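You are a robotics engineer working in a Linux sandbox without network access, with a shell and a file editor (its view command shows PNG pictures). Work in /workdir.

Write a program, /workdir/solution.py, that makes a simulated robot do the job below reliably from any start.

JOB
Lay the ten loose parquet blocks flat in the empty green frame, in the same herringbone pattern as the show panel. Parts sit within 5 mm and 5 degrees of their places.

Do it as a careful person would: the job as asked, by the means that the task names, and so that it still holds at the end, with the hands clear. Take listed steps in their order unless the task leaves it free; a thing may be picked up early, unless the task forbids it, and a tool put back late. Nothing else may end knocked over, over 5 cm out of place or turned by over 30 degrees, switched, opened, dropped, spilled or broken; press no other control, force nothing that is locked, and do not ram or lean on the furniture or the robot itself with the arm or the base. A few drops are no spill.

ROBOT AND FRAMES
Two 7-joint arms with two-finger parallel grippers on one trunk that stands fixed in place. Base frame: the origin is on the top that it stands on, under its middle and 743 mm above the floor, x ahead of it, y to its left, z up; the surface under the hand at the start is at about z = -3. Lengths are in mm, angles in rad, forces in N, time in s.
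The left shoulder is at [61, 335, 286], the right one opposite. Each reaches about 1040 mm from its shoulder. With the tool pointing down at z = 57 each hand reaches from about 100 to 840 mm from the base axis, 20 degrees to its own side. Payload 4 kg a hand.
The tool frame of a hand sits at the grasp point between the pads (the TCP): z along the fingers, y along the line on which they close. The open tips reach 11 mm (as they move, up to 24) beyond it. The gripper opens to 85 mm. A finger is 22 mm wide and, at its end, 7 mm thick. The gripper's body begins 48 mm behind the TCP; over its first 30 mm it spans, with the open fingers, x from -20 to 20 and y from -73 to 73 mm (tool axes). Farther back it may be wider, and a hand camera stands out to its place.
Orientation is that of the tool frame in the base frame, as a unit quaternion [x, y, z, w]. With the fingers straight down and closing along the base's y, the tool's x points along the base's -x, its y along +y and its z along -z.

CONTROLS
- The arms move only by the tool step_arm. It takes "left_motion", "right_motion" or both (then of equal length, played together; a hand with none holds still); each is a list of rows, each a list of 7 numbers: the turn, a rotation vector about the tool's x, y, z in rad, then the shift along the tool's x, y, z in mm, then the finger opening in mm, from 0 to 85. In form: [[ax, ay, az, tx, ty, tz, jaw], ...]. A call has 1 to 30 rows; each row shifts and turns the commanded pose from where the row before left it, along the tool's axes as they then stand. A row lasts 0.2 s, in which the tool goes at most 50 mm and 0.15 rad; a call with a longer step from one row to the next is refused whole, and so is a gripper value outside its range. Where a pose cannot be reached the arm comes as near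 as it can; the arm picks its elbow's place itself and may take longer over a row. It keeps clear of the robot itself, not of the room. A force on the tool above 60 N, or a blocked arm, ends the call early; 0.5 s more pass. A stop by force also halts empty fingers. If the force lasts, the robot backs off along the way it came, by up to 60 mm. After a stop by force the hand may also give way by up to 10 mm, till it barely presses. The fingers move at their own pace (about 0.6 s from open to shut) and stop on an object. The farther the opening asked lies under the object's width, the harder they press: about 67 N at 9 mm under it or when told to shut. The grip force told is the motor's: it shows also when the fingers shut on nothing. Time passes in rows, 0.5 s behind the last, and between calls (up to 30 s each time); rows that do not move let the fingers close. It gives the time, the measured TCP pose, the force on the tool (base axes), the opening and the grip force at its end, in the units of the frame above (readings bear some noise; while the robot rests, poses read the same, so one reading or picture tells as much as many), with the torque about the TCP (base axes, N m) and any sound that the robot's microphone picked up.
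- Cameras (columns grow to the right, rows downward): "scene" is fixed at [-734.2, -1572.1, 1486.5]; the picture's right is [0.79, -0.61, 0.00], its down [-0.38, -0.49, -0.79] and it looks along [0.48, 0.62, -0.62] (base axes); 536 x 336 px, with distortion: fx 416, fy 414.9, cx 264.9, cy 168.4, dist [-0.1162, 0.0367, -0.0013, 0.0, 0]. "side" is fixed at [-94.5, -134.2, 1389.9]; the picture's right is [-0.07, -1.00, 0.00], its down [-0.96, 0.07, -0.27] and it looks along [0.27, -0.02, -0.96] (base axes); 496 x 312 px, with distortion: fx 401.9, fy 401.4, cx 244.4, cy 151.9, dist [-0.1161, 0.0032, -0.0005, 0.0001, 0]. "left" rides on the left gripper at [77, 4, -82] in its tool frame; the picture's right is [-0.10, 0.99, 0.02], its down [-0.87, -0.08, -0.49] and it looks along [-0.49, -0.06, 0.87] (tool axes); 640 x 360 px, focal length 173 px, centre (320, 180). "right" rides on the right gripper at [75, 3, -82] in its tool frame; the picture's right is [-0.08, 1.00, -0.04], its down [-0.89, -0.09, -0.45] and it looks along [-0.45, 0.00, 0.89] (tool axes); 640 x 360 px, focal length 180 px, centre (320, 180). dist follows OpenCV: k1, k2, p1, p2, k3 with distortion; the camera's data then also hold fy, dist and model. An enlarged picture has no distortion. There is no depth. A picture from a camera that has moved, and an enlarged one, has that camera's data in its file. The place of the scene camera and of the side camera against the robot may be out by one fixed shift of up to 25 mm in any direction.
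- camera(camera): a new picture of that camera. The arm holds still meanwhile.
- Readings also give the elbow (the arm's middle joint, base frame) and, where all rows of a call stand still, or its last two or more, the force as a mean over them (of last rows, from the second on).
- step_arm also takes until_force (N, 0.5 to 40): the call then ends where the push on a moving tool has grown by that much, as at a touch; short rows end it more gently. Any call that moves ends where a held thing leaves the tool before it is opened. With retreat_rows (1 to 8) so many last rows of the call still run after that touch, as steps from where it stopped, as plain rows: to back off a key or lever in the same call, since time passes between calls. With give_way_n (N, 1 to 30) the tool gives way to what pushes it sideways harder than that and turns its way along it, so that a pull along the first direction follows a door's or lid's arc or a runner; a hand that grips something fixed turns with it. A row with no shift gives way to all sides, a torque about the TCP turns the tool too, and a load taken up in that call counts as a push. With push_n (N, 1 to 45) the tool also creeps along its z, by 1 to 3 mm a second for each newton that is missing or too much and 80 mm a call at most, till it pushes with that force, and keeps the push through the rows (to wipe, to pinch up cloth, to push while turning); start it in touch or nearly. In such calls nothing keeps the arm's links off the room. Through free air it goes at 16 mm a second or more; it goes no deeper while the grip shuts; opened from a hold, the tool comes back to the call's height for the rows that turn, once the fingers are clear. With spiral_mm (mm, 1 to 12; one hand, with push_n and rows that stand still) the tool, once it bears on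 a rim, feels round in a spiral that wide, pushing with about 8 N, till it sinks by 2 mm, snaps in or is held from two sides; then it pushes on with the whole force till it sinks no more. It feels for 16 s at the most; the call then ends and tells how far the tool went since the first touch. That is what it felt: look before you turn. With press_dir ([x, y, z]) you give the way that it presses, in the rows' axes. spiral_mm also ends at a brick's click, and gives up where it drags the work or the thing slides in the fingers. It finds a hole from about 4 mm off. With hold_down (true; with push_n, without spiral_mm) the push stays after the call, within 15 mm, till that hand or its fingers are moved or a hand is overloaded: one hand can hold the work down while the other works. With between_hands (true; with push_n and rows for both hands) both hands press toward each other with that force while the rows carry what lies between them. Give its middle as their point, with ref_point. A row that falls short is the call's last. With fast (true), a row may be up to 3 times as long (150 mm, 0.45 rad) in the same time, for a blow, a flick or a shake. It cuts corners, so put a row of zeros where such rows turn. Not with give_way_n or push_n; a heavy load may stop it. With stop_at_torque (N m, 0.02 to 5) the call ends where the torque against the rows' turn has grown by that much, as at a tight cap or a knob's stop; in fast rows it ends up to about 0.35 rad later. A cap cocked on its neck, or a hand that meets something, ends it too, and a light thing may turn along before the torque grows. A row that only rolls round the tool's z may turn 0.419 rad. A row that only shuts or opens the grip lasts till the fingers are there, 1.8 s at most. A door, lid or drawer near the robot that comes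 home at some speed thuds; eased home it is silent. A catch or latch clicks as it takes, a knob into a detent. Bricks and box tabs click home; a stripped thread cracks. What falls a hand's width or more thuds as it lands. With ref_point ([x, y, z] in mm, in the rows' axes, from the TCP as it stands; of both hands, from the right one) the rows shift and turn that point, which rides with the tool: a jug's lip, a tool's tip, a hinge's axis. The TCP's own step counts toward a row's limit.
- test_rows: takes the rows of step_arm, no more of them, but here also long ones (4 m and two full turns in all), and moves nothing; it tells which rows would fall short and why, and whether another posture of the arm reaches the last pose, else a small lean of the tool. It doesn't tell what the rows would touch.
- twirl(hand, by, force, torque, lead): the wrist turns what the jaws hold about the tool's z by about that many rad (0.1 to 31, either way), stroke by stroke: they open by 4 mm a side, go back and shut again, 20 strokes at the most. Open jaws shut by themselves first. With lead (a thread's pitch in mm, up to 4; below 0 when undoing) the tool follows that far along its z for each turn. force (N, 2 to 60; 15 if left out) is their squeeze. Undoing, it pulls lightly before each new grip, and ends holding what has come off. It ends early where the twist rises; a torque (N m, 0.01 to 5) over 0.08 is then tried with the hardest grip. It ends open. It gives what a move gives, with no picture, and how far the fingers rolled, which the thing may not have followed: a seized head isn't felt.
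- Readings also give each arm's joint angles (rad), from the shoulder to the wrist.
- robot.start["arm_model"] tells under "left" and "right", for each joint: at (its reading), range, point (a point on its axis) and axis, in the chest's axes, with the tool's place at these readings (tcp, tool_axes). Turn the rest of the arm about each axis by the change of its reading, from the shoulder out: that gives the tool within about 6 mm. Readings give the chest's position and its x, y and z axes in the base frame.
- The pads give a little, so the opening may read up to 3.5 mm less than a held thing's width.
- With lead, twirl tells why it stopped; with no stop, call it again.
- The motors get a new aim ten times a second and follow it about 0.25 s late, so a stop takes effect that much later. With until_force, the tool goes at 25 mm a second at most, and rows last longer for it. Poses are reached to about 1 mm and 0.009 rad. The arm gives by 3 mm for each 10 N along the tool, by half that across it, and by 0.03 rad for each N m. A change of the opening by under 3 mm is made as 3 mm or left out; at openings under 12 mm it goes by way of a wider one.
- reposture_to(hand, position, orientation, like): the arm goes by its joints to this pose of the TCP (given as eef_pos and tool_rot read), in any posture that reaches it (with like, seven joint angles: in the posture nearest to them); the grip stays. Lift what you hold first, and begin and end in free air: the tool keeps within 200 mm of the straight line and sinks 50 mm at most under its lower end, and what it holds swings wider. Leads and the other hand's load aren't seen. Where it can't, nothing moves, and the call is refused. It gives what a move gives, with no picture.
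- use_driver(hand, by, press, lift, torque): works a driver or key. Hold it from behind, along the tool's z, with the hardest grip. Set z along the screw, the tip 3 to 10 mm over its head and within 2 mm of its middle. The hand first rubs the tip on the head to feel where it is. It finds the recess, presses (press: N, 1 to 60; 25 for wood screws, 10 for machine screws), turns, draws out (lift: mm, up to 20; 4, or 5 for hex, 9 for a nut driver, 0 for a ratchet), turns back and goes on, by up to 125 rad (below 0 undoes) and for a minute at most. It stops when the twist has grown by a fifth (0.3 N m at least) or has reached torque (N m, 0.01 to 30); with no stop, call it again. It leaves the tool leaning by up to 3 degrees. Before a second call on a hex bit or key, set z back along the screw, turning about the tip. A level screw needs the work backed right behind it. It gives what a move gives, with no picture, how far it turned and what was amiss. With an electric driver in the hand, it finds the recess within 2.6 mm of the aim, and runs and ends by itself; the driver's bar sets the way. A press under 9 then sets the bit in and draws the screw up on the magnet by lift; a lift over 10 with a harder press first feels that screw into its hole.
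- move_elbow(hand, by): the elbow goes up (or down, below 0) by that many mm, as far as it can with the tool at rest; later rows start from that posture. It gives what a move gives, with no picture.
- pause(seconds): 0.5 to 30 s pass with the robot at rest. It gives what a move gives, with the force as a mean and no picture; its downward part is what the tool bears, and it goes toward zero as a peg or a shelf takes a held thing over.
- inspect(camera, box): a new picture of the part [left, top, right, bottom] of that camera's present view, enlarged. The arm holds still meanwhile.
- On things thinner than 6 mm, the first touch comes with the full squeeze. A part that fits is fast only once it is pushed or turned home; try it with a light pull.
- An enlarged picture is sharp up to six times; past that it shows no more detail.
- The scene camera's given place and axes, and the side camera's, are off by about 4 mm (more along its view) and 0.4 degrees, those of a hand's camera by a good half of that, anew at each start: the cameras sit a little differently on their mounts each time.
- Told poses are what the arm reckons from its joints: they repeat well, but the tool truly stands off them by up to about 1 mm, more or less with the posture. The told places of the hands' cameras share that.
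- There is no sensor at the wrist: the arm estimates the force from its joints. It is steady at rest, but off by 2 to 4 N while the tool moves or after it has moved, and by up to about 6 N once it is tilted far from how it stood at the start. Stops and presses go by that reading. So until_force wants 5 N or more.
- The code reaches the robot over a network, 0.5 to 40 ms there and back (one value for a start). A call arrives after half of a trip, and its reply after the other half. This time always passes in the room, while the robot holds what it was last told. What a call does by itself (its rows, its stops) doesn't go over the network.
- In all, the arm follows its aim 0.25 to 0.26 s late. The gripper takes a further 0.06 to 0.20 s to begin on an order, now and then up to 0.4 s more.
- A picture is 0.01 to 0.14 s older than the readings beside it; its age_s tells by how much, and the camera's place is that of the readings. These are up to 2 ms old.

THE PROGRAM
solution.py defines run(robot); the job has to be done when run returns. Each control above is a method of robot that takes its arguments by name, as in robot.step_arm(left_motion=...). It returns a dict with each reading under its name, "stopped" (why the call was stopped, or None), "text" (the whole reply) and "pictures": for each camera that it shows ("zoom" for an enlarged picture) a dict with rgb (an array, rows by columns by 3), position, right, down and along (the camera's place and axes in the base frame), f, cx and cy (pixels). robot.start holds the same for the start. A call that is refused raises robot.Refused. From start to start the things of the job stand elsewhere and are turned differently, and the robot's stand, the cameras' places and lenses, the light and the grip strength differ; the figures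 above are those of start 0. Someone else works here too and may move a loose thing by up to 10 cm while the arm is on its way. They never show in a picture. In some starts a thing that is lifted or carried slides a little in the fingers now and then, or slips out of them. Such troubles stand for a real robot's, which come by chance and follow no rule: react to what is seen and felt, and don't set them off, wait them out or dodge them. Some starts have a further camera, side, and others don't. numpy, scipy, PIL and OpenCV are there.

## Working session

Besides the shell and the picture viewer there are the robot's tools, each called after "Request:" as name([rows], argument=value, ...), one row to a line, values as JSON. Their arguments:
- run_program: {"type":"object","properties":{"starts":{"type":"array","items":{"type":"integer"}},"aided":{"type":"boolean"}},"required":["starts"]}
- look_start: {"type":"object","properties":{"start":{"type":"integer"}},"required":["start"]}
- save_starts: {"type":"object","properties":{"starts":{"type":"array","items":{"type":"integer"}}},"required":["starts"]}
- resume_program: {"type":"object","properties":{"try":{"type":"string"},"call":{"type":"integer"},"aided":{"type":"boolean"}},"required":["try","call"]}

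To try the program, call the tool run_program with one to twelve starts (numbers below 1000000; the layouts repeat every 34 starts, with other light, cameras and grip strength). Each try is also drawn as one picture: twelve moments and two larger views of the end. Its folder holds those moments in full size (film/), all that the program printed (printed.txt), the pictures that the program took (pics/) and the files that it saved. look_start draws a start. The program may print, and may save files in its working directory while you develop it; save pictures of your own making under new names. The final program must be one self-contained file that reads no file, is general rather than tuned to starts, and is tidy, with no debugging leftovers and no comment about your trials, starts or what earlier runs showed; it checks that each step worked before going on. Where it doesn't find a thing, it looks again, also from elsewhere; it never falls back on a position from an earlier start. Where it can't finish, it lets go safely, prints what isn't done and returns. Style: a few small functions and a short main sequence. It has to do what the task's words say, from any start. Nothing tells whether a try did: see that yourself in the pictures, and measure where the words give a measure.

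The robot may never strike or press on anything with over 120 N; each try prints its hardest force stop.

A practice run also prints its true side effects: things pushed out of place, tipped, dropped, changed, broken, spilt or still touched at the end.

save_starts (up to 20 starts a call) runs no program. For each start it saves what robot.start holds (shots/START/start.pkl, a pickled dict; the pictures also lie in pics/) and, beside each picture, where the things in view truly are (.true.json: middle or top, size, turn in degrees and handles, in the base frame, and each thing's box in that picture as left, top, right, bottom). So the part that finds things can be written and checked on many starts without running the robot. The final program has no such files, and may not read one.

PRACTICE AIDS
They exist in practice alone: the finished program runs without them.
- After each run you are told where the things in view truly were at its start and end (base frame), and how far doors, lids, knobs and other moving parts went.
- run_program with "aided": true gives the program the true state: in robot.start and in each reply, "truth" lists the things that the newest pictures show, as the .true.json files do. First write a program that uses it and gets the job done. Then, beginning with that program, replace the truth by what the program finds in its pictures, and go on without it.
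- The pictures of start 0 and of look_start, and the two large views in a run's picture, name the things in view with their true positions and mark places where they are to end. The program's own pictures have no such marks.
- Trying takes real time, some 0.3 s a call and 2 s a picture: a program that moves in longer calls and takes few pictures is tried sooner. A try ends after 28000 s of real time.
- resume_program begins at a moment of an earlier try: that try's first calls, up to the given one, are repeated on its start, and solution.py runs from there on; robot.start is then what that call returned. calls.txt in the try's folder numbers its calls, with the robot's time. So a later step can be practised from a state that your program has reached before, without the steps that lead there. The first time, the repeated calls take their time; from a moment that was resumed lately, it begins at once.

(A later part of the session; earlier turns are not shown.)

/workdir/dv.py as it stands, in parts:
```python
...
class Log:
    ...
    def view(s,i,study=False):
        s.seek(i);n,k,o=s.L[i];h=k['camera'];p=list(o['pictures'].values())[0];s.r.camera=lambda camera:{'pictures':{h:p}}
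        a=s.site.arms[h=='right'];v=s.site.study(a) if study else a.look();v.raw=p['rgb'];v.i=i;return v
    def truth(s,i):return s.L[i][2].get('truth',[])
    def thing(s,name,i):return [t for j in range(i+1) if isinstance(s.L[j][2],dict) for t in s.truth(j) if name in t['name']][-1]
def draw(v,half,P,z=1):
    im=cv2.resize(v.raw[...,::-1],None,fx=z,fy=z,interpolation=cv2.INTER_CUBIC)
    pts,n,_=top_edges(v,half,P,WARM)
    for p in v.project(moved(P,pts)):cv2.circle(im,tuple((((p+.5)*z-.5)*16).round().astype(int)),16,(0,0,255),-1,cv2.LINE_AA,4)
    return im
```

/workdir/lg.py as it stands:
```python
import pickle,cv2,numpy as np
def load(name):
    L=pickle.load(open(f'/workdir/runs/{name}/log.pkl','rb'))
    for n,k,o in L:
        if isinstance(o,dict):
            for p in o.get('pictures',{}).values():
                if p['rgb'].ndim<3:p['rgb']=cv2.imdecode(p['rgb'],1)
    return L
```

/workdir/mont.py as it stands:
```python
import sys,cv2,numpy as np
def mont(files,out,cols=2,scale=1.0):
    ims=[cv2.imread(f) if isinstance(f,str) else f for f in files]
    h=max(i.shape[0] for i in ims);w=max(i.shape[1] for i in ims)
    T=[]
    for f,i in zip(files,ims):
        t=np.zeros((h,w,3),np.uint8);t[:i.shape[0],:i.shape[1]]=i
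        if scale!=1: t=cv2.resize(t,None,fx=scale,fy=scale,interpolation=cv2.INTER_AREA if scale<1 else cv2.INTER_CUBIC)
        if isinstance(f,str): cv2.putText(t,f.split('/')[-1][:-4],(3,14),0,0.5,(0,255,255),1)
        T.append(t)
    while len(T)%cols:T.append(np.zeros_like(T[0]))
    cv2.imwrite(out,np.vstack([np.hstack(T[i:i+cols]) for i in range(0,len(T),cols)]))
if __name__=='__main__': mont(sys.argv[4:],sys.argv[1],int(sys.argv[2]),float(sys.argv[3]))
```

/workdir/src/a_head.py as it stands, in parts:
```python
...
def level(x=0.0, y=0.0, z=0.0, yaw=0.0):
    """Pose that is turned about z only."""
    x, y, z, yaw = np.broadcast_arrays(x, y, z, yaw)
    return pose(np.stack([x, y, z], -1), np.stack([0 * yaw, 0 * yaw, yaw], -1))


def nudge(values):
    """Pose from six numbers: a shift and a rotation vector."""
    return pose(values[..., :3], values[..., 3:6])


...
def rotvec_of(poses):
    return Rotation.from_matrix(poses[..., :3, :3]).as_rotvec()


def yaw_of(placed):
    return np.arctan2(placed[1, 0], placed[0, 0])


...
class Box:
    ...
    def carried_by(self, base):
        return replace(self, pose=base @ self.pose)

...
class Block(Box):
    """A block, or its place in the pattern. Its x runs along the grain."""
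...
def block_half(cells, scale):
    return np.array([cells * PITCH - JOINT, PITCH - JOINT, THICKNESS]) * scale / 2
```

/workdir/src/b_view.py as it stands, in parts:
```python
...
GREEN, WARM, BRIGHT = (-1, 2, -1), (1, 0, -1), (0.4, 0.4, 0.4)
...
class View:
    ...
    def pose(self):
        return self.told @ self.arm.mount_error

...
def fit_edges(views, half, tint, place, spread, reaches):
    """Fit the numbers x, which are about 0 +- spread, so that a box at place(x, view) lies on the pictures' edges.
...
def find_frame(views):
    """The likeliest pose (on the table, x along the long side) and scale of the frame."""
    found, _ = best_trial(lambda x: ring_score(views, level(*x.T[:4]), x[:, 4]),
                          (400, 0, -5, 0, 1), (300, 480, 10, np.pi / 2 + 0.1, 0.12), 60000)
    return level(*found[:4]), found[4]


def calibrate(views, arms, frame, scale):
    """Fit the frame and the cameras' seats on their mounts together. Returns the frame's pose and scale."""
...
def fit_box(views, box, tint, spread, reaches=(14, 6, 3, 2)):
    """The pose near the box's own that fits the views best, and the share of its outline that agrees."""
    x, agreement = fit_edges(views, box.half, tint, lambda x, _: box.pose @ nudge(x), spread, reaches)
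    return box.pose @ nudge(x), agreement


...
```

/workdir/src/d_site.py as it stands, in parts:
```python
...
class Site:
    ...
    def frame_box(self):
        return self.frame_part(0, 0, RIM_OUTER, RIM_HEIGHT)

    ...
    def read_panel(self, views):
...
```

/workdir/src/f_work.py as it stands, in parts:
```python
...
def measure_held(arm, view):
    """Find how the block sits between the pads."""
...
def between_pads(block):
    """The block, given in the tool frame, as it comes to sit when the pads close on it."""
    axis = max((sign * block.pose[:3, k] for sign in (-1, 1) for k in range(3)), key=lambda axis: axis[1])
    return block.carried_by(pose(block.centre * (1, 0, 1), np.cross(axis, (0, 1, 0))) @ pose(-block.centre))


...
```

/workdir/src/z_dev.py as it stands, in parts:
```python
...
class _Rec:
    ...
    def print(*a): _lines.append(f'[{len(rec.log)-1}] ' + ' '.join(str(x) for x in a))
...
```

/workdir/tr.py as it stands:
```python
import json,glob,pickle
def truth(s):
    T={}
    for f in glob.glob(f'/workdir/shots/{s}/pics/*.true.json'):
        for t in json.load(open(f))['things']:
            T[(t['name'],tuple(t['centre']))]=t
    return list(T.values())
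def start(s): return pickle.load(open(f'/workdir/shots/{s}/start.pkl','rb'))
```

View /workdir/start0/pics/000_side.png

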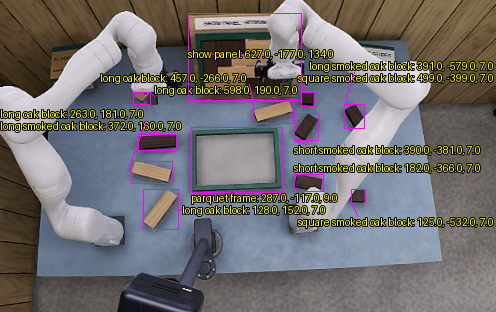

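```bash
cd /workdir && time python3 t11.py 2>&1 | tail -30; ls runs/009_start7; cat runs/009_start7/out.txt | head -150
```

```text
3 [1.5  0.46] [ 5.3  -1.21] -1.8 14.0 2/1/0.97 1/0/0.97 1/0/0.97 1/0/0.99 3/-0/0.99 0/0/0.98 2/1/1.00 3/0/0.99 2/0/0.91 3/0/0.97 10 4.8
4 [-0.5  -0.57] [-5.56  0.6 ] -0.3 3.7 46/0/1.00!! 0/1/0.94 2/-0/0.97 0/-0/0.99 3/-0/0.96 1/-0/0.99 1/-1/0.98 3/-0/0.97 1/0/0.93 2/-1/0.93 10 4.3
5 [1.06 0.23] [-0.31  1.46] 0.3 8.3 2/-0/0.95 1/0/1.00 2/-1/0.98 1/-1/0.97 0/-0/0.99 1/-0/0.93 1/-0/1.00 1/-0/0.99 2/-1/0.93 1/0/1.00 10 4.2
10 [-0.54  1.2 ] [-4.03  3.27] 0.8 4.7 3/-0/0.97 2/-0/0.97 1/0/0.97 2/0/0.99 3/-1/0.97 2/-0/0.97 2/-1/0.92 1/0/0.99 1/-0/0.99 1/-1/0.88 10 4.2
12 [-0.78 -0.03] [-2.86 -1.84] 1.0 7.9 3/-0/0.93 2/0/0.93 1/0/1.00 1/-0/1.00 3/1/1.00 3/-0/0.98 1/-1/0.94 2/-0/0.96 3/-0/1.00 2/0/1.00 255/11/0.34!! 10 4.2
14 [-0.28  0.15] [-4.15  1.62] 1.5 2.5 1/1/0.97 0/1/0.96 1/0/0.97 1/-0/1.00 0/-0/0.97 1/-0/1.00 2/1/0.92 0/0/1.00 1/1/0.75 2/1/0.84 10 4.3
16 [0.22 0.76] [3.39 0.12] -1.1 9.7 2/-1/0.89 0/-1/0.97 2/1/0.99 0/0/0.95 1/0/1.00 1/1/0.99 2/-0/1.00 2/0/0.99 2/-0/0.99 9 4.8
21 [ 0.05 -1.27] [-6.22  1.15] 1.6 1.0 2/-0/0.95 2/0/0.98 2/0/0.98 2/0/1.00 1/0/1.00 3/0/0.92 1/-0/0.95 3/-1/0.94 1/-0/0.91 2/0/0.99 10 4.1
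24 [0.36 0.16] [ 2.08 -3.1 ] 0.4 7.7 3/-1/0.98 4/-0/0.93 3/-1/0.99 2/-0/0.99 1/-0/0.95 1/0/0.98 1/0/0.99 1/-0/0.99 1/0/1.00 1/0/0.98 10 4.6
27 [0.42 0.9 ] [-5.37 -0.19] -0.0 3.8 3/-1/0.95 2/0/0.96 6/5/0.86 2/-0/0.97 3/-0/0.99 0/0/1.00 3/-1/0.99 5/-1/0.82 3/-3/0.85 1/-0/0.98 10 4.1
28 [ 0.59 -0.56] [-4.41  2.59] 0.3 3.1 2/0/0.92 2/-1/0.92 2/-0/0.92 1/-0/0.86 0/-1/0.96 6/0/1.00 2/-0/0.87 3/0/0.96 4/0/0.99 4/0/0.97 10 4.0
33 [0.83 1.08] [-1.77  1.91] -0.7 7.4 2/-1/0.86 2/-0/0.97 1/0/0.98 1/-0/0.99 1/-1/1.00 3/-1/0.80 1/0/1.00 1/0/1.00 2/-0/0.82 5/-1/0.86 322/16/0.28!! 275/-27/0.38!! 266/-34/0.34!! 10 4.4
[[1.0, -0.0], [0.0, 2.0], [3.0, -0.0], [2.0, 1.0], [1.0, 2.5], [4.0, 0.5], [3.0, 2.0], [2.0, 3.0], [5.0, 1.0], [4.0, 3.0]]
calls.txt
film
film.png
log.pkl
out.txt
pics
printed.txt
solution.py
[22] DEV loose 10 [289.4   -8.92  -0.72] 1.0754746649388032
[26] DEV height error -0.31168807690337097
[30] DEV pick right (3, np.True_) [220.83 260.91  10.75] [ 0.12  1.39 -0.4 ] 0.99 lean [0. 0.] shift 0.0
[36] DEV held [ 0.76 -0.4   0.78] [-0.01 -0.37  0.03] 0.94
[36] DEV lay [-77.43 -77.43  24.74] [0. 0.] tips 15.0
[38] DEV held [0.09 0.29 0.43] [ 0.01  1.03 -0.13] 0.89
[41] DEV  push 2 False -1.4 of 10.7 [0.1, -0.5, -2.1]
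[43] DEV  push 0 True -0.9 of 2.0 [0.6, -1.5, -1.1]
[45] DEV  push 1 True -1.3 of 2.0 [1.7, -1.2, -2.4]
[50] DEV  press -0.0
[54] DEV pick right (3, np.False_) [ 359.98 -281.25   10.78] [ 2.11  0.15 -0.15] 0.91 lean [0. 0.] shift 0.0
[60] DEV held [ 0.5  -0.33  0.51] [-0.01 -0.16 -0.02] 0.92
[60] DEV lay [-129.06   25.81   24.74] [0. 0.] tips 15.1
[62] DEV held [ 0.87 -0.14  0.58] [-0.    0.39 -0.01] 0.83
[65] DEV  push 2 False 17.5 of 19.6 [1.0, -0.5, -1.0]
[67] DEV  push 1 False -3.9 of 2.0 [5.6, -0.2, -1.2]
[69] DEV  push 2 False -1.1 of 10.5 [0.8, -0.7, 0.0]
[71] DEV  push 0 True -1.4 of 2.0 [0.9, -3.6, -0.9]
[76] DEV  press 0.1
[82] DEV pick right (1, np.False_) [ 567.62 -239.73   10.77] [ 0.85  1.76 -0.28] 0.76 lean [0.   0.51] shift -0.0
[89] DEV held [-0.65 -0.    0.17] [-0.06  1.43  0.1 ] 0.94
[89] DEV lay [ 25.81 -77.43  24.74] [inf  0.] tips 14.1
[93] DEV held [-0.54 -0.   -0.11] [-0.01 -0.22 -0.  ] 0.98
[96] DEV  push 2 True 23.7 of 12.4 [-0.6, 0.7, 0.8]
[97] DEV  push 2 True 23.7 of 12.4 [-0.1, 0.7, 0.4]
[97] Trying again: something is in the way of a block
[98] DEV aside [250. 240.]
[101] DEV held [0.33 0.   0.06] [-0.01  0.09  0.  ] 1.0
[120] DEV loose 9 laid 2
[124] DEV pick left (1, np.False_) [ -10.16 -198.87   10.79] [-0.27 -2.69 -0.27] 0.75 lean [0. 0.] shift 0.0
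[131] DEV held [-2.21 -0.68  3.55] [-0.03  2.7  -0.04] 0.9
[131] DEV lay [ 25.81 -77.43  24.74] [1.5 1.5] tips 17.3
[133] DEV held [ 0.68 -0.25 -0.1 ] [-0.01  0.33 -0.  ] 0.97
[136] DEV  push 2 False -1.2 of 8.9 [-1.1, -0.3, -0.5]
[138] DEV  push 0 False -6.0 of 2.0 [-1.4, -1.2, -0.8]
[140] DEV  push 1 True -0.1 of 2.0 [-1.0, -0.7, 0.6]
[145] DEV  press 0.1
[149] DEV pick left (3, np.True_) [413.14 288.38  10.77] [ 1.86 -0.28 -0.42] 0.73 lean [0. 0.] shift 0.0
[155] DEV held [-0.16 -0.94  2.36] [-0.05 -0.07 -0.35] 0.95
[155] DEV lay [-25.81 -25.81  24.74] [2.09 2.1 ] tips 16.7
[157] DEV held [-0.62  0.05 -0.13] [-0.01  0.22  0.07] 0.91
[160] DEV  push 2 True 5.2 of 9.6 [0.3, -0.9, 2.0]
[162] DEV  push 0 False -4.5 of 2.0 [-2.0, -4.8, -0.4]
[164] DEV  push 1 True 3.2 of 2.0 [-0.5, -0.8, 1.1]
[165] DEV  push 1 True 2.8 of 2.0 [-0.6, -1.0, 1.4]
[165] Trying again: something is in the way of a block
[166] DEV aside [430. 240.]
[168] DEV held [ 0.53  0.08 -0.32] [ 0.   -0.33 -0.04] 0.95
[186] DEV loose 10 laid 3
[190] DEV pick left (3, np.True_) [596.51 282.35  10.76] [-1.2   1.93 -0.45] 0.67 lean [0. 0.] shift 0.0
[190] Trying again: a block is not where it was
[204] DEV loose 9 laid 3
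[210] DEV pick left (3, np.True_) [429.23 237.81  10.75] [ 1.66 -1.82 -0.43] 0.75 lean [0. 0.] shift 0.0
[216] DEV held [-0.5  -0.69  1.77] [-0.04 -0.18 -0.17] 0.95
[216] DEV lay [-25.81 -25.81  24.74] [3.59 9.6 ] tips 16.9
[218] DEV held [ 0.26 -0.11  0.49] [ 0.   -0.43  0.07] 0.87
[221] DEV  push 2 True 2.1 of 8.8 [0.3, 0.4, -1.1]
[223] DEV  push 0 True 1.9 of 2.0 [-0.7, -1.5, -1.4]
[225] DEV  push 1 True 2.4 of 2.0 [-1.1, -0.6, -0.1]
[226] DEV  push 1 True 2.3 of 2.0 [-0.9, -0.2, 0.2]
[226] Trying again: something is in the way of a block
[227] DEV aside [370. 270.]
[229] DEV held [-1.42 -0.29 -0.06] [-0.01  0.49  0.11] 0.97
[248] DEV loose 8 laid 3
[252] DEV pick right (3, np.True_) [ 444.97 -313.26   10.76] [ 1.54 -0.92 -0.49] 0.98 lean [0. 0.] shift 0.0
[258] DEV held [-0.61 -0.1   1.35] [-0.   -0.32  0.  ] 0.96
[258] DEV lay [-25.81 -25.81  24.74] [5.1 5.1] tips 15.7
[260] DEV held [ 0.59 -0.23 -1.06] [-0.01  0.07 -0.02] 0.92
[263] DEV  push 2 True 5.4 of 11.5 [2.9, -0.1, -0.8]
[265] DEV  push 0 True -1.1 of 2.0 [2.2, -2.2, -1.0]
[267] DEV  push 1 True 2.8 of 2.0 [2.1, 0.7, 0.3]
[268] DEV  push 1 True -2.0 of 2.0 [2.4, -0.6, 0.5]
[273] DEV  press 0.1
[278] DEV pick right (2, np.False_) [ 282.6  -397.56   10.78] [ 1.2  -0.36 -0.19] 1.0 lean [-0.18  0.  ] shift 1.0
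[284] DEV held [-0.26 -0.45  0.79] [-0.04  0.28  0.08] 0.97
[284] DEV lay [-77.43  51.62  24.74] [2.09 2.11] tips 15.5
[287] DEV held [-0.1   0.25  0.11] [-0.01 -0.05  0.09] 0.77
[290] DEV  push 2 False 17.2 of 19.6 [1.0, -0.2, 0.3]
[292] DEV  push 1 True -2.6 of 2.0 [2.3, -0.7, -1.6]
[294] DEV  push 2 False 1.3 of 10.5 [0.8, -2.9, 2.2]
[296] DEV  push 0 True 4.4 of 2.0 [0.2, -2.5, 0.1]
[297] DEV  push 0 True 3.3 of 2.0 [1.1, 0.0, -0.1]
[297] Trying again: something is in the way of a block
[298] DEV aside [ 460. -270.]
[300] DEV held [ 0.4  -0.24 -0.17] [-0.01 -0.07 -0.03] 0.96
[318] DEV loose 6 laid 4
[321] DEV pick left (2, np.False_) [ 256.31 -245.65   10.78] [ 0.16 -1.77 -0.28] 0.75 lean [0. 0.] shift 0.0
[327] DEV held [-1.14 -0.67  1.83] [-0.05  0.54 -0.1 ] 0.96
[327] DEV lay [-77.43  51.62  24.74] [3.6  3.59] tips 16.6
[329] DEV held [ 0.09 -0.22 -1.27] [-0.05 -2.34  0.07] 0.91
[332] DEV  push 2 False 18.0 of 19.6 [-0.4, 0.4, 0.5]
[334] DEV  push 1 True -2.9 of 2.0 [0.3, -0.1, 0.3]
[336] DEV  push 2 True 2.4 of 11.0 [-1.0, -0.9, 0.1]
[338] DEV  push 0 True 4.2 of 2.0 [-1.2, -2.6, -1.3]
[339] DEV  push 0 False -2.8 of 2.0 [-1.9, -7.9, -0.7]
[344] DEV  press 0.2
[351] DEV pick right (2, np.False_) [ 459.87 -271.61   10.77] [ 1.39 -0.06 -0.22] 1.0 lean [0. 0.] shift 0.0
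[357] DEV held [-0.15 -0.45  0.46] [-0.    0.09 -0.06] 0.96
[357] DEV lay [ 77.43 -51.62  24.74] [2.19 2.18] tips 15.3
[359] DEV held [0.11 0.08 0.07] [-0.06 -0.3   0.09] 0.93
[362] DEV  push 2 True 1.9 of 10.9 [1.2, -0.6, 2.1]
[364] DEV  push 0 True 3.9 of 2.0 [1.3, -2.7, -1.0]
[365] DEV  push 0 True 4.0 of 2.0 [0.6, -3.4, -0.3]
[365] Trying again: something is in the way of a block
[366] DEV aside [ 400. -300.]
[368] DEV held [-0.35 -0.04  0.18] [0.02 0.27 0.07] 0.97
[386] DEV loose 5 laid 5
[391] DEV pick right (2, np.False_) [ 401.13 -300.67   10.79] [ 0.75 -0.34 -0.26] 1.0 lean [0. 0.] shift 0.0
[397] DEV held [-0.27 -0.56 -0.58] [-0.04 -1.79  0.04] 0.82
[397] DEV lay [ 77.43 -51.62  24.74] [9.6  3.71] tips 14.1
[399] DEV held [-0.39  0.33  1.1 ] [ 0.04  2.07 -0.1 ] 0.96
[402] DEV  push 2 True 1.9 of 10.7 [1.2, 0.3, 0.2]
[404] DEV  push 0 True 3.5 of 2.0 [1.4, -2.2, -0.3]
[405] DEV  push 0 True -1.5 of 2.0 [1.6, -1.8, -1.3]
[407] DEV  push 1 True -2.0 of 2.0 [1.4, -1.7, -1.9]
[412] DEV  press 0.0
[417] DEV pick right (3, np.True_) [371.41 270.43  10.75] [ 1.21  1.86 -0.4 ] 1.0 lean [0. 0.] shift 0.0
[423] DEV held [-0.34 -0.21  1.27] [-0.01 -0.42 -0.02] 0.92
[423] DEV lay [25.81 25.81 24.74] [2.1 2.1] tips 16.0
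[426] DEV held [ 0.8  -0.07 -0.86] [-0.    0.91 -0.13] 0.87
[429] DEV  push 2 True 1.7 of 11.0 [1.0, -1.3, 1.4]
[431] DEV  push 0 False -6.4 of 2.0 [0.2, -1.3, -1.1]
[433] DEV  push 1 True 3.6 of 2.0 [3.7, -1.3, -0.9]
[434] DEV  push 1 False -2.1 of 2.0 [9.2, -1.7, -1.3]
[439] DEV  press 0.2
[443] DEV pick right (1, np.False_) [252.48 239.81  10.8 ] [ 0.05  1.67 -0.11] 1.0 lean [0. 0.] shift 0.0
[450] DEV held [ 0.11 -0.33 -1.34] [-0.08 -5.06  0.09] 0.84
[450] DEV lay [-25.81  77.43  24.74] [2.09 2.09] tips 12.2
[452] DEV held [-0.88  0.21  3.16] [-0.05  6.92  0.09] 0.92
[455] DEV  push 2 False 18.6 of 19.6 [2.7, -0.6, 4.3]
[457] DEV  push 1 False -6.7 of 2.0 [3.5, -0.8, 2.8]
[459] DEV  push 2 True 19.9 of 10.4 [1.0, -1.8, 0.5]
[460] DEV  push 2 True 19.9 of 10.4 [1.3, -1.1, 0.4]
[460] Trying again: something is in the way of a block
[461] DEV aside [190. 240.]
[463] DEV held [-0.21 -0.09  0.03] [-0.02  0.5  -0.04] 0.92
[481] DEV loose 3 laid 7
[487] DEV pick right (1, np.False_) [192.86 239.8   10.77] [-1.59 -0.09 -0.16] 0.93 lean [-0.   -0.18] shift 0.0
[494] DEV held [-1.54 -0.17  1.3 ] [-0.06  1.83  0.08] 0.91
[494] DEV lay [-25.81  77.43  24.74] [5.09 3.58] tips 15.1
[496] DEV held [ 0.51 -0.34  0.65] [-0.03 -0.37 -0.  ] 0.95
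[499] DEV  push 2 False 17.3 of 19.6 [-0.1, -0.3, 1.0]
[501] DEV  push 1 True -2.7 of 2.0 [3.3, -0.8, 0.1]
[503] DEV  push 2 True 7.7 of 10.3 [0.2, -0.5, 1.9]
[505] DEV  push 0 False -5.0 of 2.0 [0.7, -5.0, 1.0]
[510] DEV  press 0.8
[514] DEV pick right (3, np.False_) [ 88.54 168.84  10.78] [-0.31  0.43 -0.29] 0.86 lean [0. 0.] shift 0.0
[520] DEV held [-0.53 -0.35  0.85] [-0.01  0.33  0.22] 0.96
[520] DEV lay [129.06 -25.81  24.74] [2.49 2.47] tips 15.8
[522] DEV held [-0.25  0.08 -0.5 ] [ 0.   -0.06  0.11] 0.92
real	0m52.963s
user	0m52.094s
sys	0m0.863s
```

```bash
cd /workdir && cat > t13.py <<'E'
exec(open('dv.py').read())
G=Log('009_start7')
for t in G.truth(38):print(t)
print(G.L[38][2].keys())
print(G.L[41][2]['text'])
E
python3 t13.py; cat runs/009_start7/printed.txt; ls runs/009_start7/film
```

```text
{'name': 'long smoked oak block', 'centre': [360.0, -280.0, 10.0], 'size': [154.0, 51.0, 24.0], 'yaw': -82.0, 'tilt': 0, 'foot_top_z': [-1.0, 22.0]}
{'name': 'long oak block', 'centre': [446.0, -311.0, 10.0], 'size': [154.0, 51.0, 24.0], 'yaw': -78.0, 'tilt': 0, 'foot_top_z': [-1.0, 22.0]}
{'name': 'long oak block', 'centre': [214.0, 70.0, 98.0], 'size': [154.0, 51.0, 24.0], 'yaw': 89.0, 'tilt': 0, 'foot_top_z': [85.0, 110.0]}
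{'name': 'short smoked oak block', 'centre': [284.0, -397.0, 10.0], 'size': [102.0, 51.0, 24.0], 'yaw': -142.0, 'tilt': 0, 'foot_top_z': [-1.0, 22.0]}
{'name': 'long oak block', 'centre': [412.0, 289.0, 10.0], 'size': [154.0, 51.0, 24.0], 'yaw': -94.0, 'tilt': 0, 'foot_top_z': [-1.0, 22.0]}
{'name': 'square smoked oak block', 'centre': [-9.0, -199.0, 10.0], 'size': [51.0, 51.0, 24.0], 'yaw': -153.0, 'tilt': 0, 'foot_top_z': [-1.0, 22.0]}
{'name': 'square smoked oak block', 'centre': [568.0, -238.0, 10.0], 'size': [51.0, 51.0, 24.0], 'yaw': 36.0, 'tilt': 0, 'foot_top_z': [-1.0, 22.0]}
{'name': 'short smoked oak block', 'centre': [257.0, -245.0, 10.0], 'size': [102.0, 51.0, 24.0], 'yaw': 161.0, 'tilt': 0, 'foot_top_z': [-1.0, 22.0]}
{'name': 'long oak block', 'centre': [596.0, 282.0, 10.0], 'size': [154.0, 51.0, 24.0], 'yaw': -116.0, 'tilt': 0, 'foot_top_z': [-1.0, 22.0]}
{'name': 'long smoked oak block', 'centre': [88.0, 169.0, 10.0], 'size': [154.0, 51.0, 24.0], 'yaw': -56.0, 'tilt': 0, 'foot_top_z': [-1.0, 22.0]}
{'name': 'parquet frame', 'centre': [289.0, -8.0, 13.0], 'size': [349.0, 246.0, 28.0], 'yaw': -91.0, 'tilt': 0, 'foot_top_z': [-1.0, 26.0]}
{'name': 'show panel', 'centre': [624.0, -14.0, 127.0], 'size': [344.0, 201.0, 257.0], 'yaw': -91.0, 'tilt': 0, 'foot_top_z': [-1.0, 256.0]}
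dict_keys(['stopped', 'text', 'taken', 'truth', 'pictures'])
time: 66.4
left_eef_pos: [386.0, 262.1, 627.3]
left_tool_rot: [0.572, 0.797, 0.078, 0.178]
left_force: [-1.7, 1.2, -1.2]
left_wrist_torque: [-0.23, -0.33, -0.09]
left_opening: 85.2
left_grip_force: 0.0
left_joint angles: [0.276, -0.051, 0.07, 0.901, 0.002, 1.902, -2.1]
left_elbow: [40.9, 341.1, 706.1]
right_eef_pos: [216.5, 65.4, 47.4]
right_tool_rot: [0.713, 0.701, -0.004, 0.003]
right_force: [0.1, -0.5, -2.1]
right_wrist_torque: [0.01, -0.16, 0.07]
right_opening: 50.8
right_grip_force: 95.0
right_joint angles: [1.197, 0.653, 0.007, 1.908, -0.002, 0.592, 0.363]
right_elbow: [158.2, -93.9, 620.1]
right joints allow a turn about the tool's z of: [3.84, -3.665]
chest position: [-0.1, -0.0, 285.7]
chest axes: [[1.0, 0.0, 0.0], [0.0, 1.0, 0.0], [0.0, 0.0, 1.0]]
00_0s.png
01_46s.png
02_72s.png
03_110s.png
04_160s.png
05_211s.png
06_300s.png
07_380s.png
08_525s.png
09_731s.png
10_811s.png
11_935s.png
```

View /workdir/runs/009_start7/film.png

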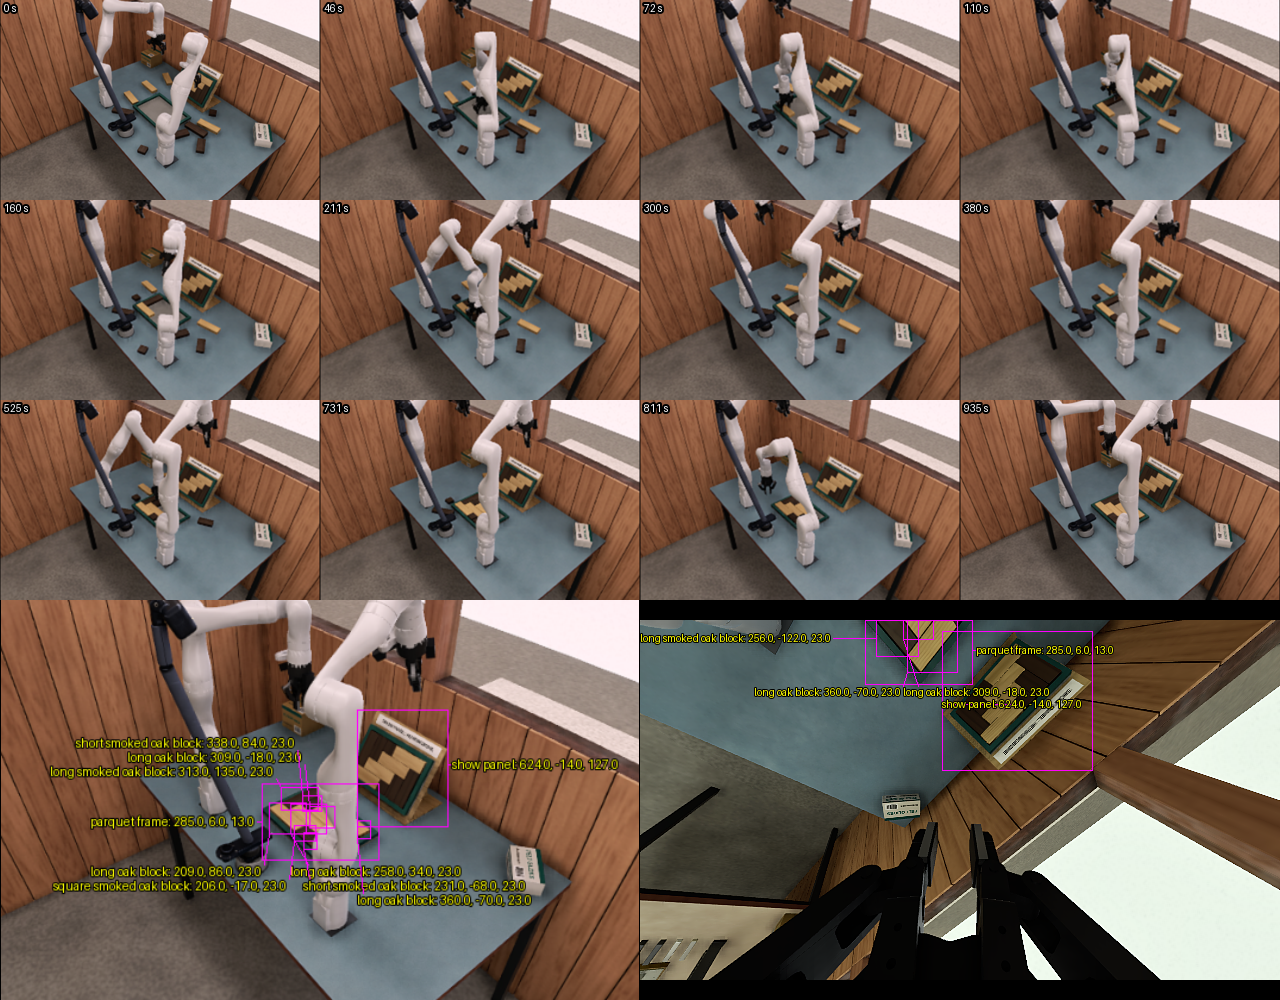

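```bash
cd /workdir && cat > t13.py <<'E'
exec(open('dv.py').read())
G=Log('009_start7');S=G.site
V=[G.view(i,True) for i in G.pics[:12:2]];Z=[G.view(i) for i in G.pics[1:12:2]]
S.frame,S.scale=find_frame(V)
for W in (V,Z):S.frame,S.scale=calibrate(W,S.arms,S.frame,S.scale)
S.read_panel(V)
print(S.frame[:3,3],S.scale,*[np.r_[a.mount_error[:3,3],rotvec_of(a.mount_error)*1e3] for a in S.arms])
import re
out=[]
for ln in open('runs/009_start7/out.txt'):
    m=re.match(r'\[(\d+)\] DEV (pick|held)',ln)
    if not m:continue
    i=int(m[1]);v=G.view(i);a=v.arm
    t=min([t for t in G.truth(i) if 'block' in t['name']],key=lambda t:norm(t['centre']-a.pose[:3,3]))
    cells=1 if 'square' in t['name'] else 2 if 'short' in t['name'] else 3
    b=Block(level(*t['centre'],np.radians(t['yaw'])),block_half(cells,S.scale),cells,'smoked' not in t['name'])
    if m[2]=='pick':
        b.pose[2,3]=S.table+b.half[2]
        p,q=fit_box([v],b,WARM,(6,6,.3,1e-4,1e-4,.1));p2,q2=fit_box([v],b,WARM,(6,6,5,1e-4,1e-4,.1))
        print(i,a.name[0],'pick',b.kind,p[:3,3]-b.centre,round(q,2),p2[:3,3]-b.centre,round(q2,2))
    else:
        a.held=between_pads(b.carried_by(inv(a.pose)));pr=print;print=lambda*x:0
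        about=a.pose@pose(a.held.centre);rest=pose(-a.held.centre)@a.held.pose
        x,q=fit_edges([v],a.held.half,WARM,lambda x,_:about@nudge(x)@rest,(6,.7,3,.006,.1,.006),(12,6,3,2))
        measure_held(a,v);print=pr
        f=[t for t in G.truth(i) if 'frame' in t['name']];s=''
        if f and norm((f[0]['centre']-a.pose[:3,3])[:2])<170:
            S.frame=level(*f[0]['centre'][:2],S.table,np.radians(f[0]['yaw']));bx=S.frame_box()
            p,qq=fit_box([v],bx,GREEN,(4,4,1.5,.001,.001,.02));s=f"frame {p[:3,3]-bx.centre} {np.degrees(yaw_of(p))-f[0]['yaw']:.2f} {qq:.2f}"
            v2=G.view(i);im=draw(v2,b.half,a.pose@a.held.pose);v.raw=im[...,::-1];out.append(draw(v,bx.half,p))
        print(i,a.name[0],'held',(a.pose@a.held.pose)[:3,3]-t['centre'],round(x[4]*57.3,1),t['tilt'],round(q,2),s)
mont(out[2:14],'v/m.png',3,.8)
E
python3 t13.py | head -64
```

```text
[289.35  -8.91  -2.14] 1.0773552533444204 [-1.4  -0.72 -2.99  2.32 -2.71  4.28] [-0.45 -1.68  0.82 -0.83  1.85 -1.24]
30 r pick (3, True) [-0.69 -1.11 -0.34] 1.0 [-0.72 -1.2  -0.93] 1.0
36 r held [-0.78  0.51 -1.28] -0.4 0 0.83 
38 r held [-0.79 -0.21 -2.17] 0.9 0 0.87 frame [-0.01 -0.53  0.94] -0.07 0.97
54 r pick (3, False) [-0.49  0.45 -0.07] 0.91 [-0.45  0.2  -0.4 ] 0.92
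60 r held [-0.76  0.6  -1.12] -0.1 0 0.94 
62 r held [-1.42 -0.27 -0.8 ] 0.5 0 0.69 frame [-0.1  -1.27  1.28] -0.23 0.97
82 r pick (1, False) [-0.76  0.34 -0.23] 0.89 [-1.25  0.87 -1.06] 0.91
89 r held [-0.2  -0.39 -0.17] -0.1 0 0.95 
93 r held [ 0.03 -0.48  0.56] -1.3 2 0.98 frame [ 0.43 12.91  1.33] 0.30 0.89
101 r held [-0.39  0.05  0.43] -0.9 1 0.98 
124 l pick (1, False) [ 0.07 -2.6  -0.24] 0.74 [ 0.52 -3.39 -3.05] 1.0
131 l held [ 0.79 -3.41 -3.55] 0.8 0 0.85 
133 l held [ 0.72  1.66 -3.14] -1.6 3 0.75 frame [ 1.29 -1.55 -0.09] 0.01 0.90
149 l pick (3, True) [ 1.4   1.18 -0.49] 0.97 [ 1.45  1.31 -1.96] 1.0
155 l held [ 1.22  1.42 -2.52] -0.5 0 0.95 
157 l held [ 1.18  1.67 -2.52] 0.0 0 0.93 frame [ 1.23 -0.88 -0.3 ] 0.05 1.00
168 l held [-0.16  2.07 -2.92] -0.4 0 0.92 
190 l pick (3, True) [-1.67 -0.11 -0.49] 0.89 [-1.61 -0.25 -2.1 ] 1.0
210 l pick (3, True) [-0.11  1.09 -0.49] 1.0 [-0.15  1.26 -2.05] 1.0
216 l held [ 0.05  1.5  -2.27] -0.3 0 0.94 
218 l held [ 0.36 -1.99 -2.73] -1.5 0 0.84 frame [-0.12  0.    0.36] 0.01 1.00
229 l held [-0.82 -1.64 -2.31] 0.3 1 0.96 
252 r pick (3, True) [-0.4  -0.29 -0.43] 0.98 [-0.43 -0.01 -1.35] 1.0
258 r held [ 0.07  0.46 -2.25] -0.6 0 0.96 
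260 r held [-0.58 -0.11 -1.07] -0.2 0 0.9 frame [-0.56  0.01  1.2 ] 0.01 1.00
278 r pick (2, False) [-0.33 -0.3   0.01] 1.0 [-0.4  -0.36  0.16] 1.0
284 r held [ 1.62  0.43 -1.58] 1.3 0 0.93 
287 r held [-0.34  0.18 -1.38] -0.1 1 0.8 frame [-0.25 -0.14  1.18] -0.07 0.91
300 r held [-0.31  0.76 -1.89] 0.8 0 0.93 
321 l pick (2, False) [-0.97  1.18 -0.24] 0.73 [-1.45  1.34 -3.25] 0.98
327 l held [-1.72  0.95 -2.49] 0.5 0 0.96 
329 l held [-2.93  1.02 -1.22] -1.4 0 0.91 frame [-1.25  0.81  0.17] 0.09 0.98
351 r pick (2, False) [-0.42 -0.18 -0.2 ] 0.98 [-0.26 -0.43 -1.41] 0.98
357 r held [ 0.14 -1.11 -1.36] 0.2 0 0.93 
359 r held [ 0.46 -0.66 -0.77] 0.2 0 0.95 frame [ 0.24 -0.38  0.93] -0.10 0.97
368 r held [-0.9  -0.58 -1.33] 0.4 0 0.92 
391 r pick (2, False) [ 0.58  0.78 -0.23] 0.98 [ 0.57  1.16 -1.5 ] 0.97
397 r held [ 0.44  1.42 -0.05] -1.4 0 0.78 
399 r held [-1.15  0.04 -1.15] 2.3 2 0.93 frame [0.84 0.01 0.67] -0.18 1.00
417 r pick (3, True) [-1.56 -0.72 -0.34] 1.0 [-1.56 -0.83 -0.9 ] 1.0
423 r held [-0.71 -1.2  -2.37] -0.1 0 0.71 
426 r held [-0.57 -0.3  -1.47] 0.9 1 0.89 frame [-0.89  0.01  1.2 ] 0.33 1.00
443 r pick (1, False) [-1.28 -1.09 -0.08] 0.97 [-1.31 -1.43 -1.08] 1.0
450 r held [-0.6  -2.45 -0.36] -2.6 0 0.85 
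452 r held [-0.96  0.36 -1.8 ] 5.6 5 0.9 frame [0.01 0.37 1.2 ] -0.47 1.00
463 r held [-0.52  0.18 -1.56] -1.2 2 0.83 
487 r pick (1, False) [-0.83 -1.3  -0.08] 0.79 [-0.84 -1.77 -1.2 ] 0.99
494 r held [-1.22 -1.21 -1.25] 1.1 0 0.91 
496 r held [ 0.3   0.66 -1.82] -1.6 2 0.84 frame [-0.36 -0.45  1.21] -0.34 0.97
514 r pick (3, False) [ 0.24 -0.32 -0.22] 0.89 [ 0.11 -0.19 -0.68] 0.9
520 r held [ 0.61 -0.9  -1.66] 0.4 0 0.81 
522 r held [-0.07  0.61 -1.5 ] 0.2 0 0.96 frame [-0.23  0.39  0.25] -0.42 0.94
541 r pick (3, True) [-1.78  0.28 -0.33] 0.99 [-1.81  0.17 -1.01] 0.99
547 r held [-0.85  0.21 -2.47] 0.2 0 0.96 
550 r held [-0.88  0.48 -3.23] 0.0 0 0.94 frame [-1.07  0.03  1.12] -0.47 0.82
564 r held [-0.86  0.66 -3.2 ] -0.4 1 0.96 
586 r pick (3, True) [ 0.17  0.13 -0.37] 0.99 [ 0.24  0.24 -1.02] 1.0
592 r held [-0.48 -0.47 -2.39] -0.2 0 0.7 
595 r held [ 0.14 -0.16 -1.87] 0.0 0 0.91 frame [-0.21 -0.09  1.  ] -0.38 0.97
```

View /workdir/v/m.png

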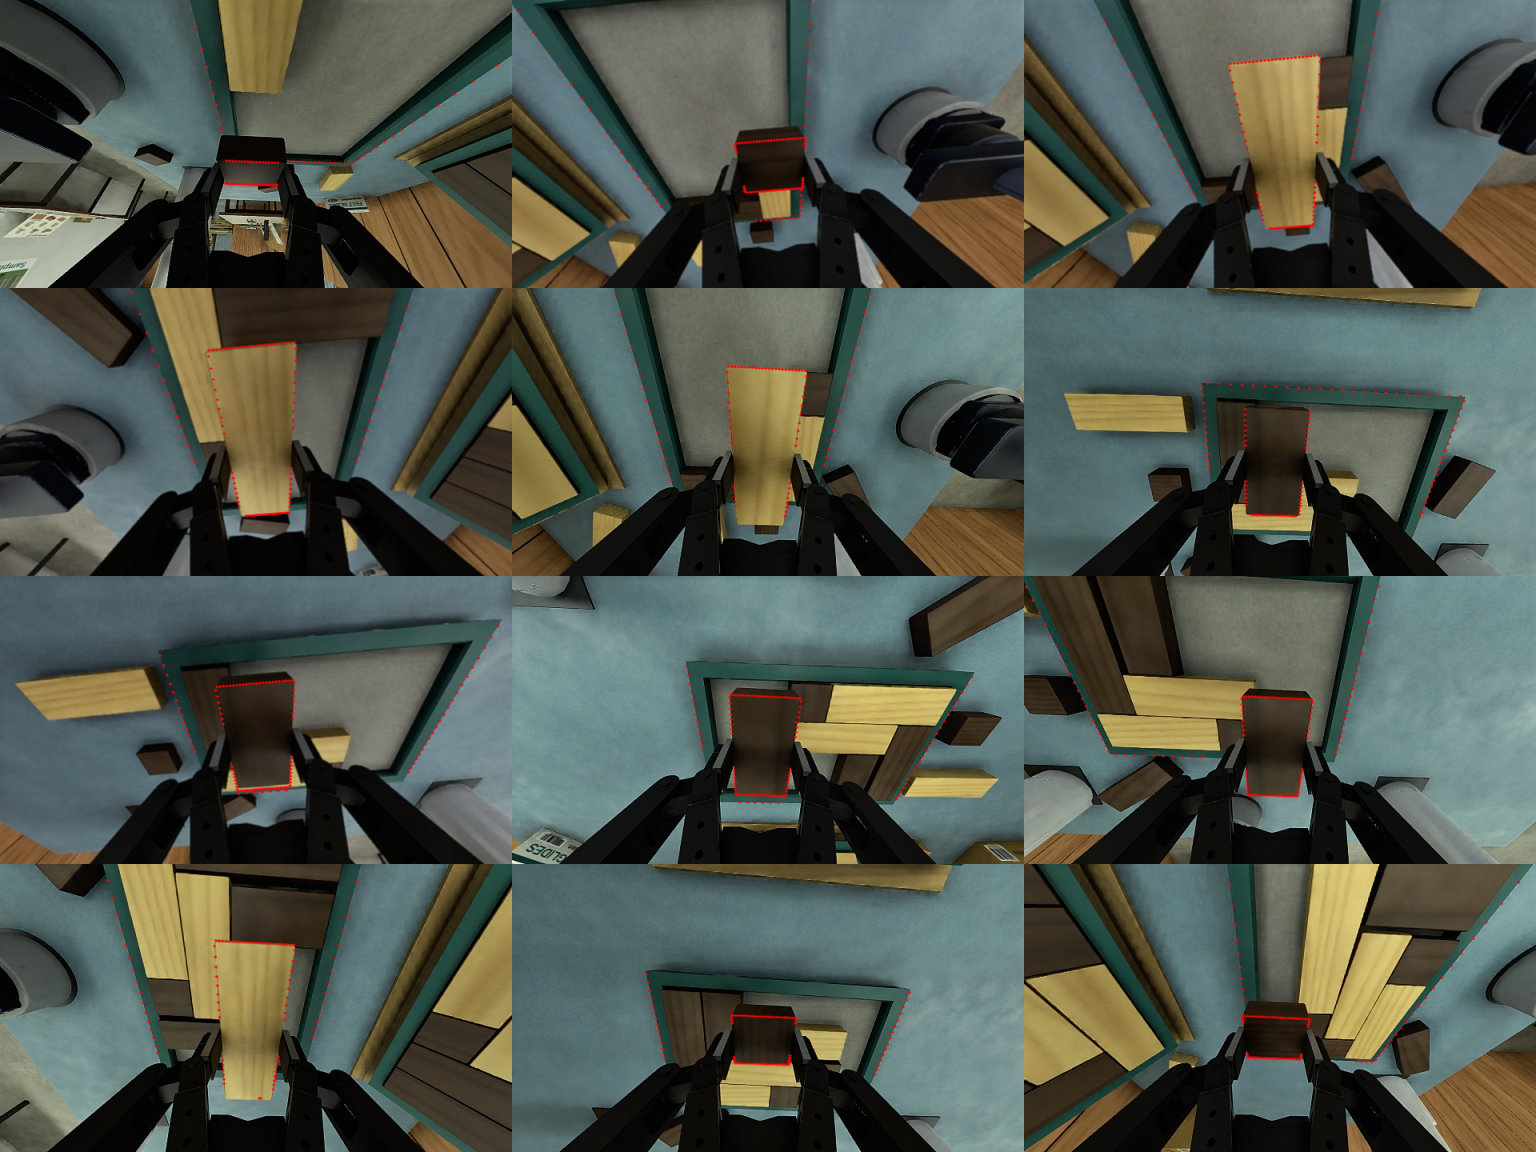

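```bash
cd /workdir && cat > t14.py <<'E'
exec(open('dv.py').read())
import re
for s in (7,0,21):
    G=Log(f'009_start{s}');S=G.site
    V=[G.view(i,True) for i in G.pics[:12:2]];Z=[G.view(i) for i in G.pics[1:12:2]]
    S.frame,S.scale=find_frame(V)
    for W in (V,Z):S.frame,S.scale=calibrate(W,S.arms,S.frame,S.scale)
    print(s,S.scale,S.frame[:3,3],G.thing('frame',22),G.thing('long oak',22))
    n=0
    for ln in open(f'runs/009_start{s}/out.txt'):
        m=re.match(r'\[(\d+)\] DEV (pick)',ln)
        if not m:continue
        i=int(m[1]);v=G.view(i);a=v.arm
        t=min([t for t in G.truth(i) if 'block' in t['name']],key=lambda t:norm(t['centre']-a.pose[:3,3]))
        if 'long' not in t['name'] or n>6:continue
        n+=1
        h=block_half(3,S.scale);P=level(*t['centre'],np.radians(t['yaw']))
        x,q=fit_edges([v],h,WARM,lambda x,_:P@level(*x[:4])@np.diag([1+x[4]/h[0],1+x[4]/h[1],1,1]),(5,5,5,.1,2),(8,4,2,2))
        print(i,a.name[0],t['name'],x,q)
E
python3 t14.py
```

```text
7 1.0773552533444204 [289.35  -8.91  -2.14] {'name': 'parquet frame', 'centre': [289.0, -8.0, 13.0], 'size': [349.0, 246.0, 28.0], 'yaw': -91.0, 'tilt': 0, 'foot_top_z': [-1.0, 26.0]} {'name': 'long oak block', 'centre': [596.0, 282.0, 10.0], 'size': [154.0, 51.0, 24.0], 'yaw': -116.0, 'tilt': 0, 'foot_top_z': [-1.0, 22.0]}
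30 r long oak block [-0.73  0.57  0.06 -0.   -0.52] 1.0
54 r long smoked oak block [ 0.19 -0.45 -1.58 -0.01  0.34] 0.9791666666666666
149 l long oak block [-1.15  1.4  -1.71 -0.   -0.22] 1.0
190 l long oak block [ 0.42 -1.26 -1.25  0.   -0.48] 0.9895833333333334
210 l long oak block [-0.94  0.51 -1.87 -0.   -0.19] 1.0
252 r long oak block [ 0.65 -0.38 -0.09  0.   -0.63] 1.0
417 r long oak block [-0.29  1.56  0.04  0.01 -0.49] 1.0
0 0.9572339769260918 [ 287.22 -116.36   -1.7 ] {'name': 'parquet frame', 'centre': [287.0, -117.0, 9.0], 'size': [311.0, 219.0, 25.0], 'yaw': -92.0, 'tilt': 0, 'foot_top_z': [-3.0, 22.0]} {'name': 'long oak block', 'centre': [457.0, -266.0, 7.0], 'size': [137.0, 45.0, 21.0], 'yaw': 103.0, 'tilt': 0, 'foot_top_z': [-3.0, 18.0]}
31 r long oak block [ 0.09 -0.52 -0.07 -0.   -0.16] 1.0
47 l long oak block [ 0.48 -0.55  0.29 -0.   -0.14] 1.0
72 l long smoked oak block [0.62 0.16 0.55 0.01 0.06] 1.0
108 r long smoked oak block [-0.2  -0.64 -0.11 -0.01  0.07] 1.0
128 r long smoked oak block [-0.05  1.43  0.13 -0.    0.09] 1.0
146 l long smoked oak block [ 0.31  0.85 -0.07 -0.    0.13] 1.0
21 0.9710213584085108 [394.29 291.88  -2.34] {'name': 'parquet frame', 'centre': [394.0, 293.0, 12.0], 'size': [316.0, 222.0, 25.0], 'yaw': -95.0, 'tilt': 0, 'foot_top_z': [-1.0, 25.0]} {'name': 'long oak block', 'centre': [670.0, 492.0, 10.0], 'size': [139.0, 46.0, 21.0], 'yaw': -72.0, 'tilt': 0, 'foot_top_z': [-1.0, 21.0]}
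30 l long oak block [ 0.85  0.65 -2.9   0.   -0.53] 1.0
47 l long oak block [ 0.83 -0.15 -3.49  0.01 -0.26] 1.0
68 l long oak block [ 1.07  0.79 -1.45 -0.   -0.67] 1.0
88 l long oak block [-1.83  0.27 -3.21  0.01 -0.3 ] 1.0
```

```bash
cd /workdir && cat > t15.py <<'E'
exec(open('dv.py').read())
G=Log('009_start7');S=G.site
V=[G.view(i,True) for i in G.pics[:12:2]];Z=[G.view(i) for i in G.pics[1:12:2]]
S.frame,S.scale=find_frame(V)
for W in (V,Z):S.frame,S.scale=calibrate(W,S.arms,S.frame,S.scale)
out=[]
for i in (125,444,155,258):
    v=G.view(i);a=v.arm
    t=min([t for t in G.truth(i) if 'block' in t['name']],key=lambda t:norm(t['centre']-a.pose[:3,3]))
    cells=1 if 'square' in t['name'] else 2 if 'short' in t['name'] else 3
    h=block_half(cells,S.scale);P=level(*t['centre'],np.radians(t['yaw']))
    x,q=fit_edges([v],h,WARM,lambda x,_:P@nudge(x),(5,5,5,.001,.001,.1),(20,8,4,2,2));print(i,x,q,a.opening, (inv(a.pose)@P)[:3,3],(inv(a.pose)@P@nudge(x))[:3,3])
    x2,q=fit_edges([v],h,WARM,lambda x,_:P@nudge(x)@np.diag([1+x[6]/h[0],1+x[6]/h[1],1,1]),(5,5,5,.001,.001,.1,3),(20,8,4,2,2));print(i,x2,q)
    out.append(draw(v,h,P@nudge(x)) if cells==1 else draw(v,h,P@nudge(x),2)[60:660,320:960])
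mont(out,'v/m.png',2,1)
E
python3 t15.py
```

```text
125 [ 1.14  3.24 -2.29 -0.   -0.   -0.01] 0.7395833333333334 66.5 [-1.03  1.29 81.9 ] [-4.28  0.16 84.18]
125 [ 1.16  1.69  0.66 -0.   -0.   -0.01 -0.49] 0.7395833333333334
444 [-1.4   1.27 -0.25 -0.   -0.    0.  ] 0.78125 66.0 [-0.01 -0.42 81.7 ] [-1.4  -1.71 81.94]
444 [-1.04  1.28  0.47 -0.   -0.    0.   -0.12] 0.78125
155 [-1.42  1.11 -1.93 -0.    0.   -0.  ] 0.9210526315789473 50.8 [ 1.13  0.29 23.4 ] [-0.29 -0.82 25.33]
155 [-0.9   1.1  -1.18 -0.    0.    0.   -0.48] 0.948051948051948
258 [-0.31  0.15 -2.74  0.    0.    0.  ] 0.9433962264150944 50.8 [-0.57 -0.08 22.6 ] [-0.88 -0.23 25.33]
258 [ 0.28  0.13 -0.5   0.    0.    0.   -0.59] 0.9444444444444444
```

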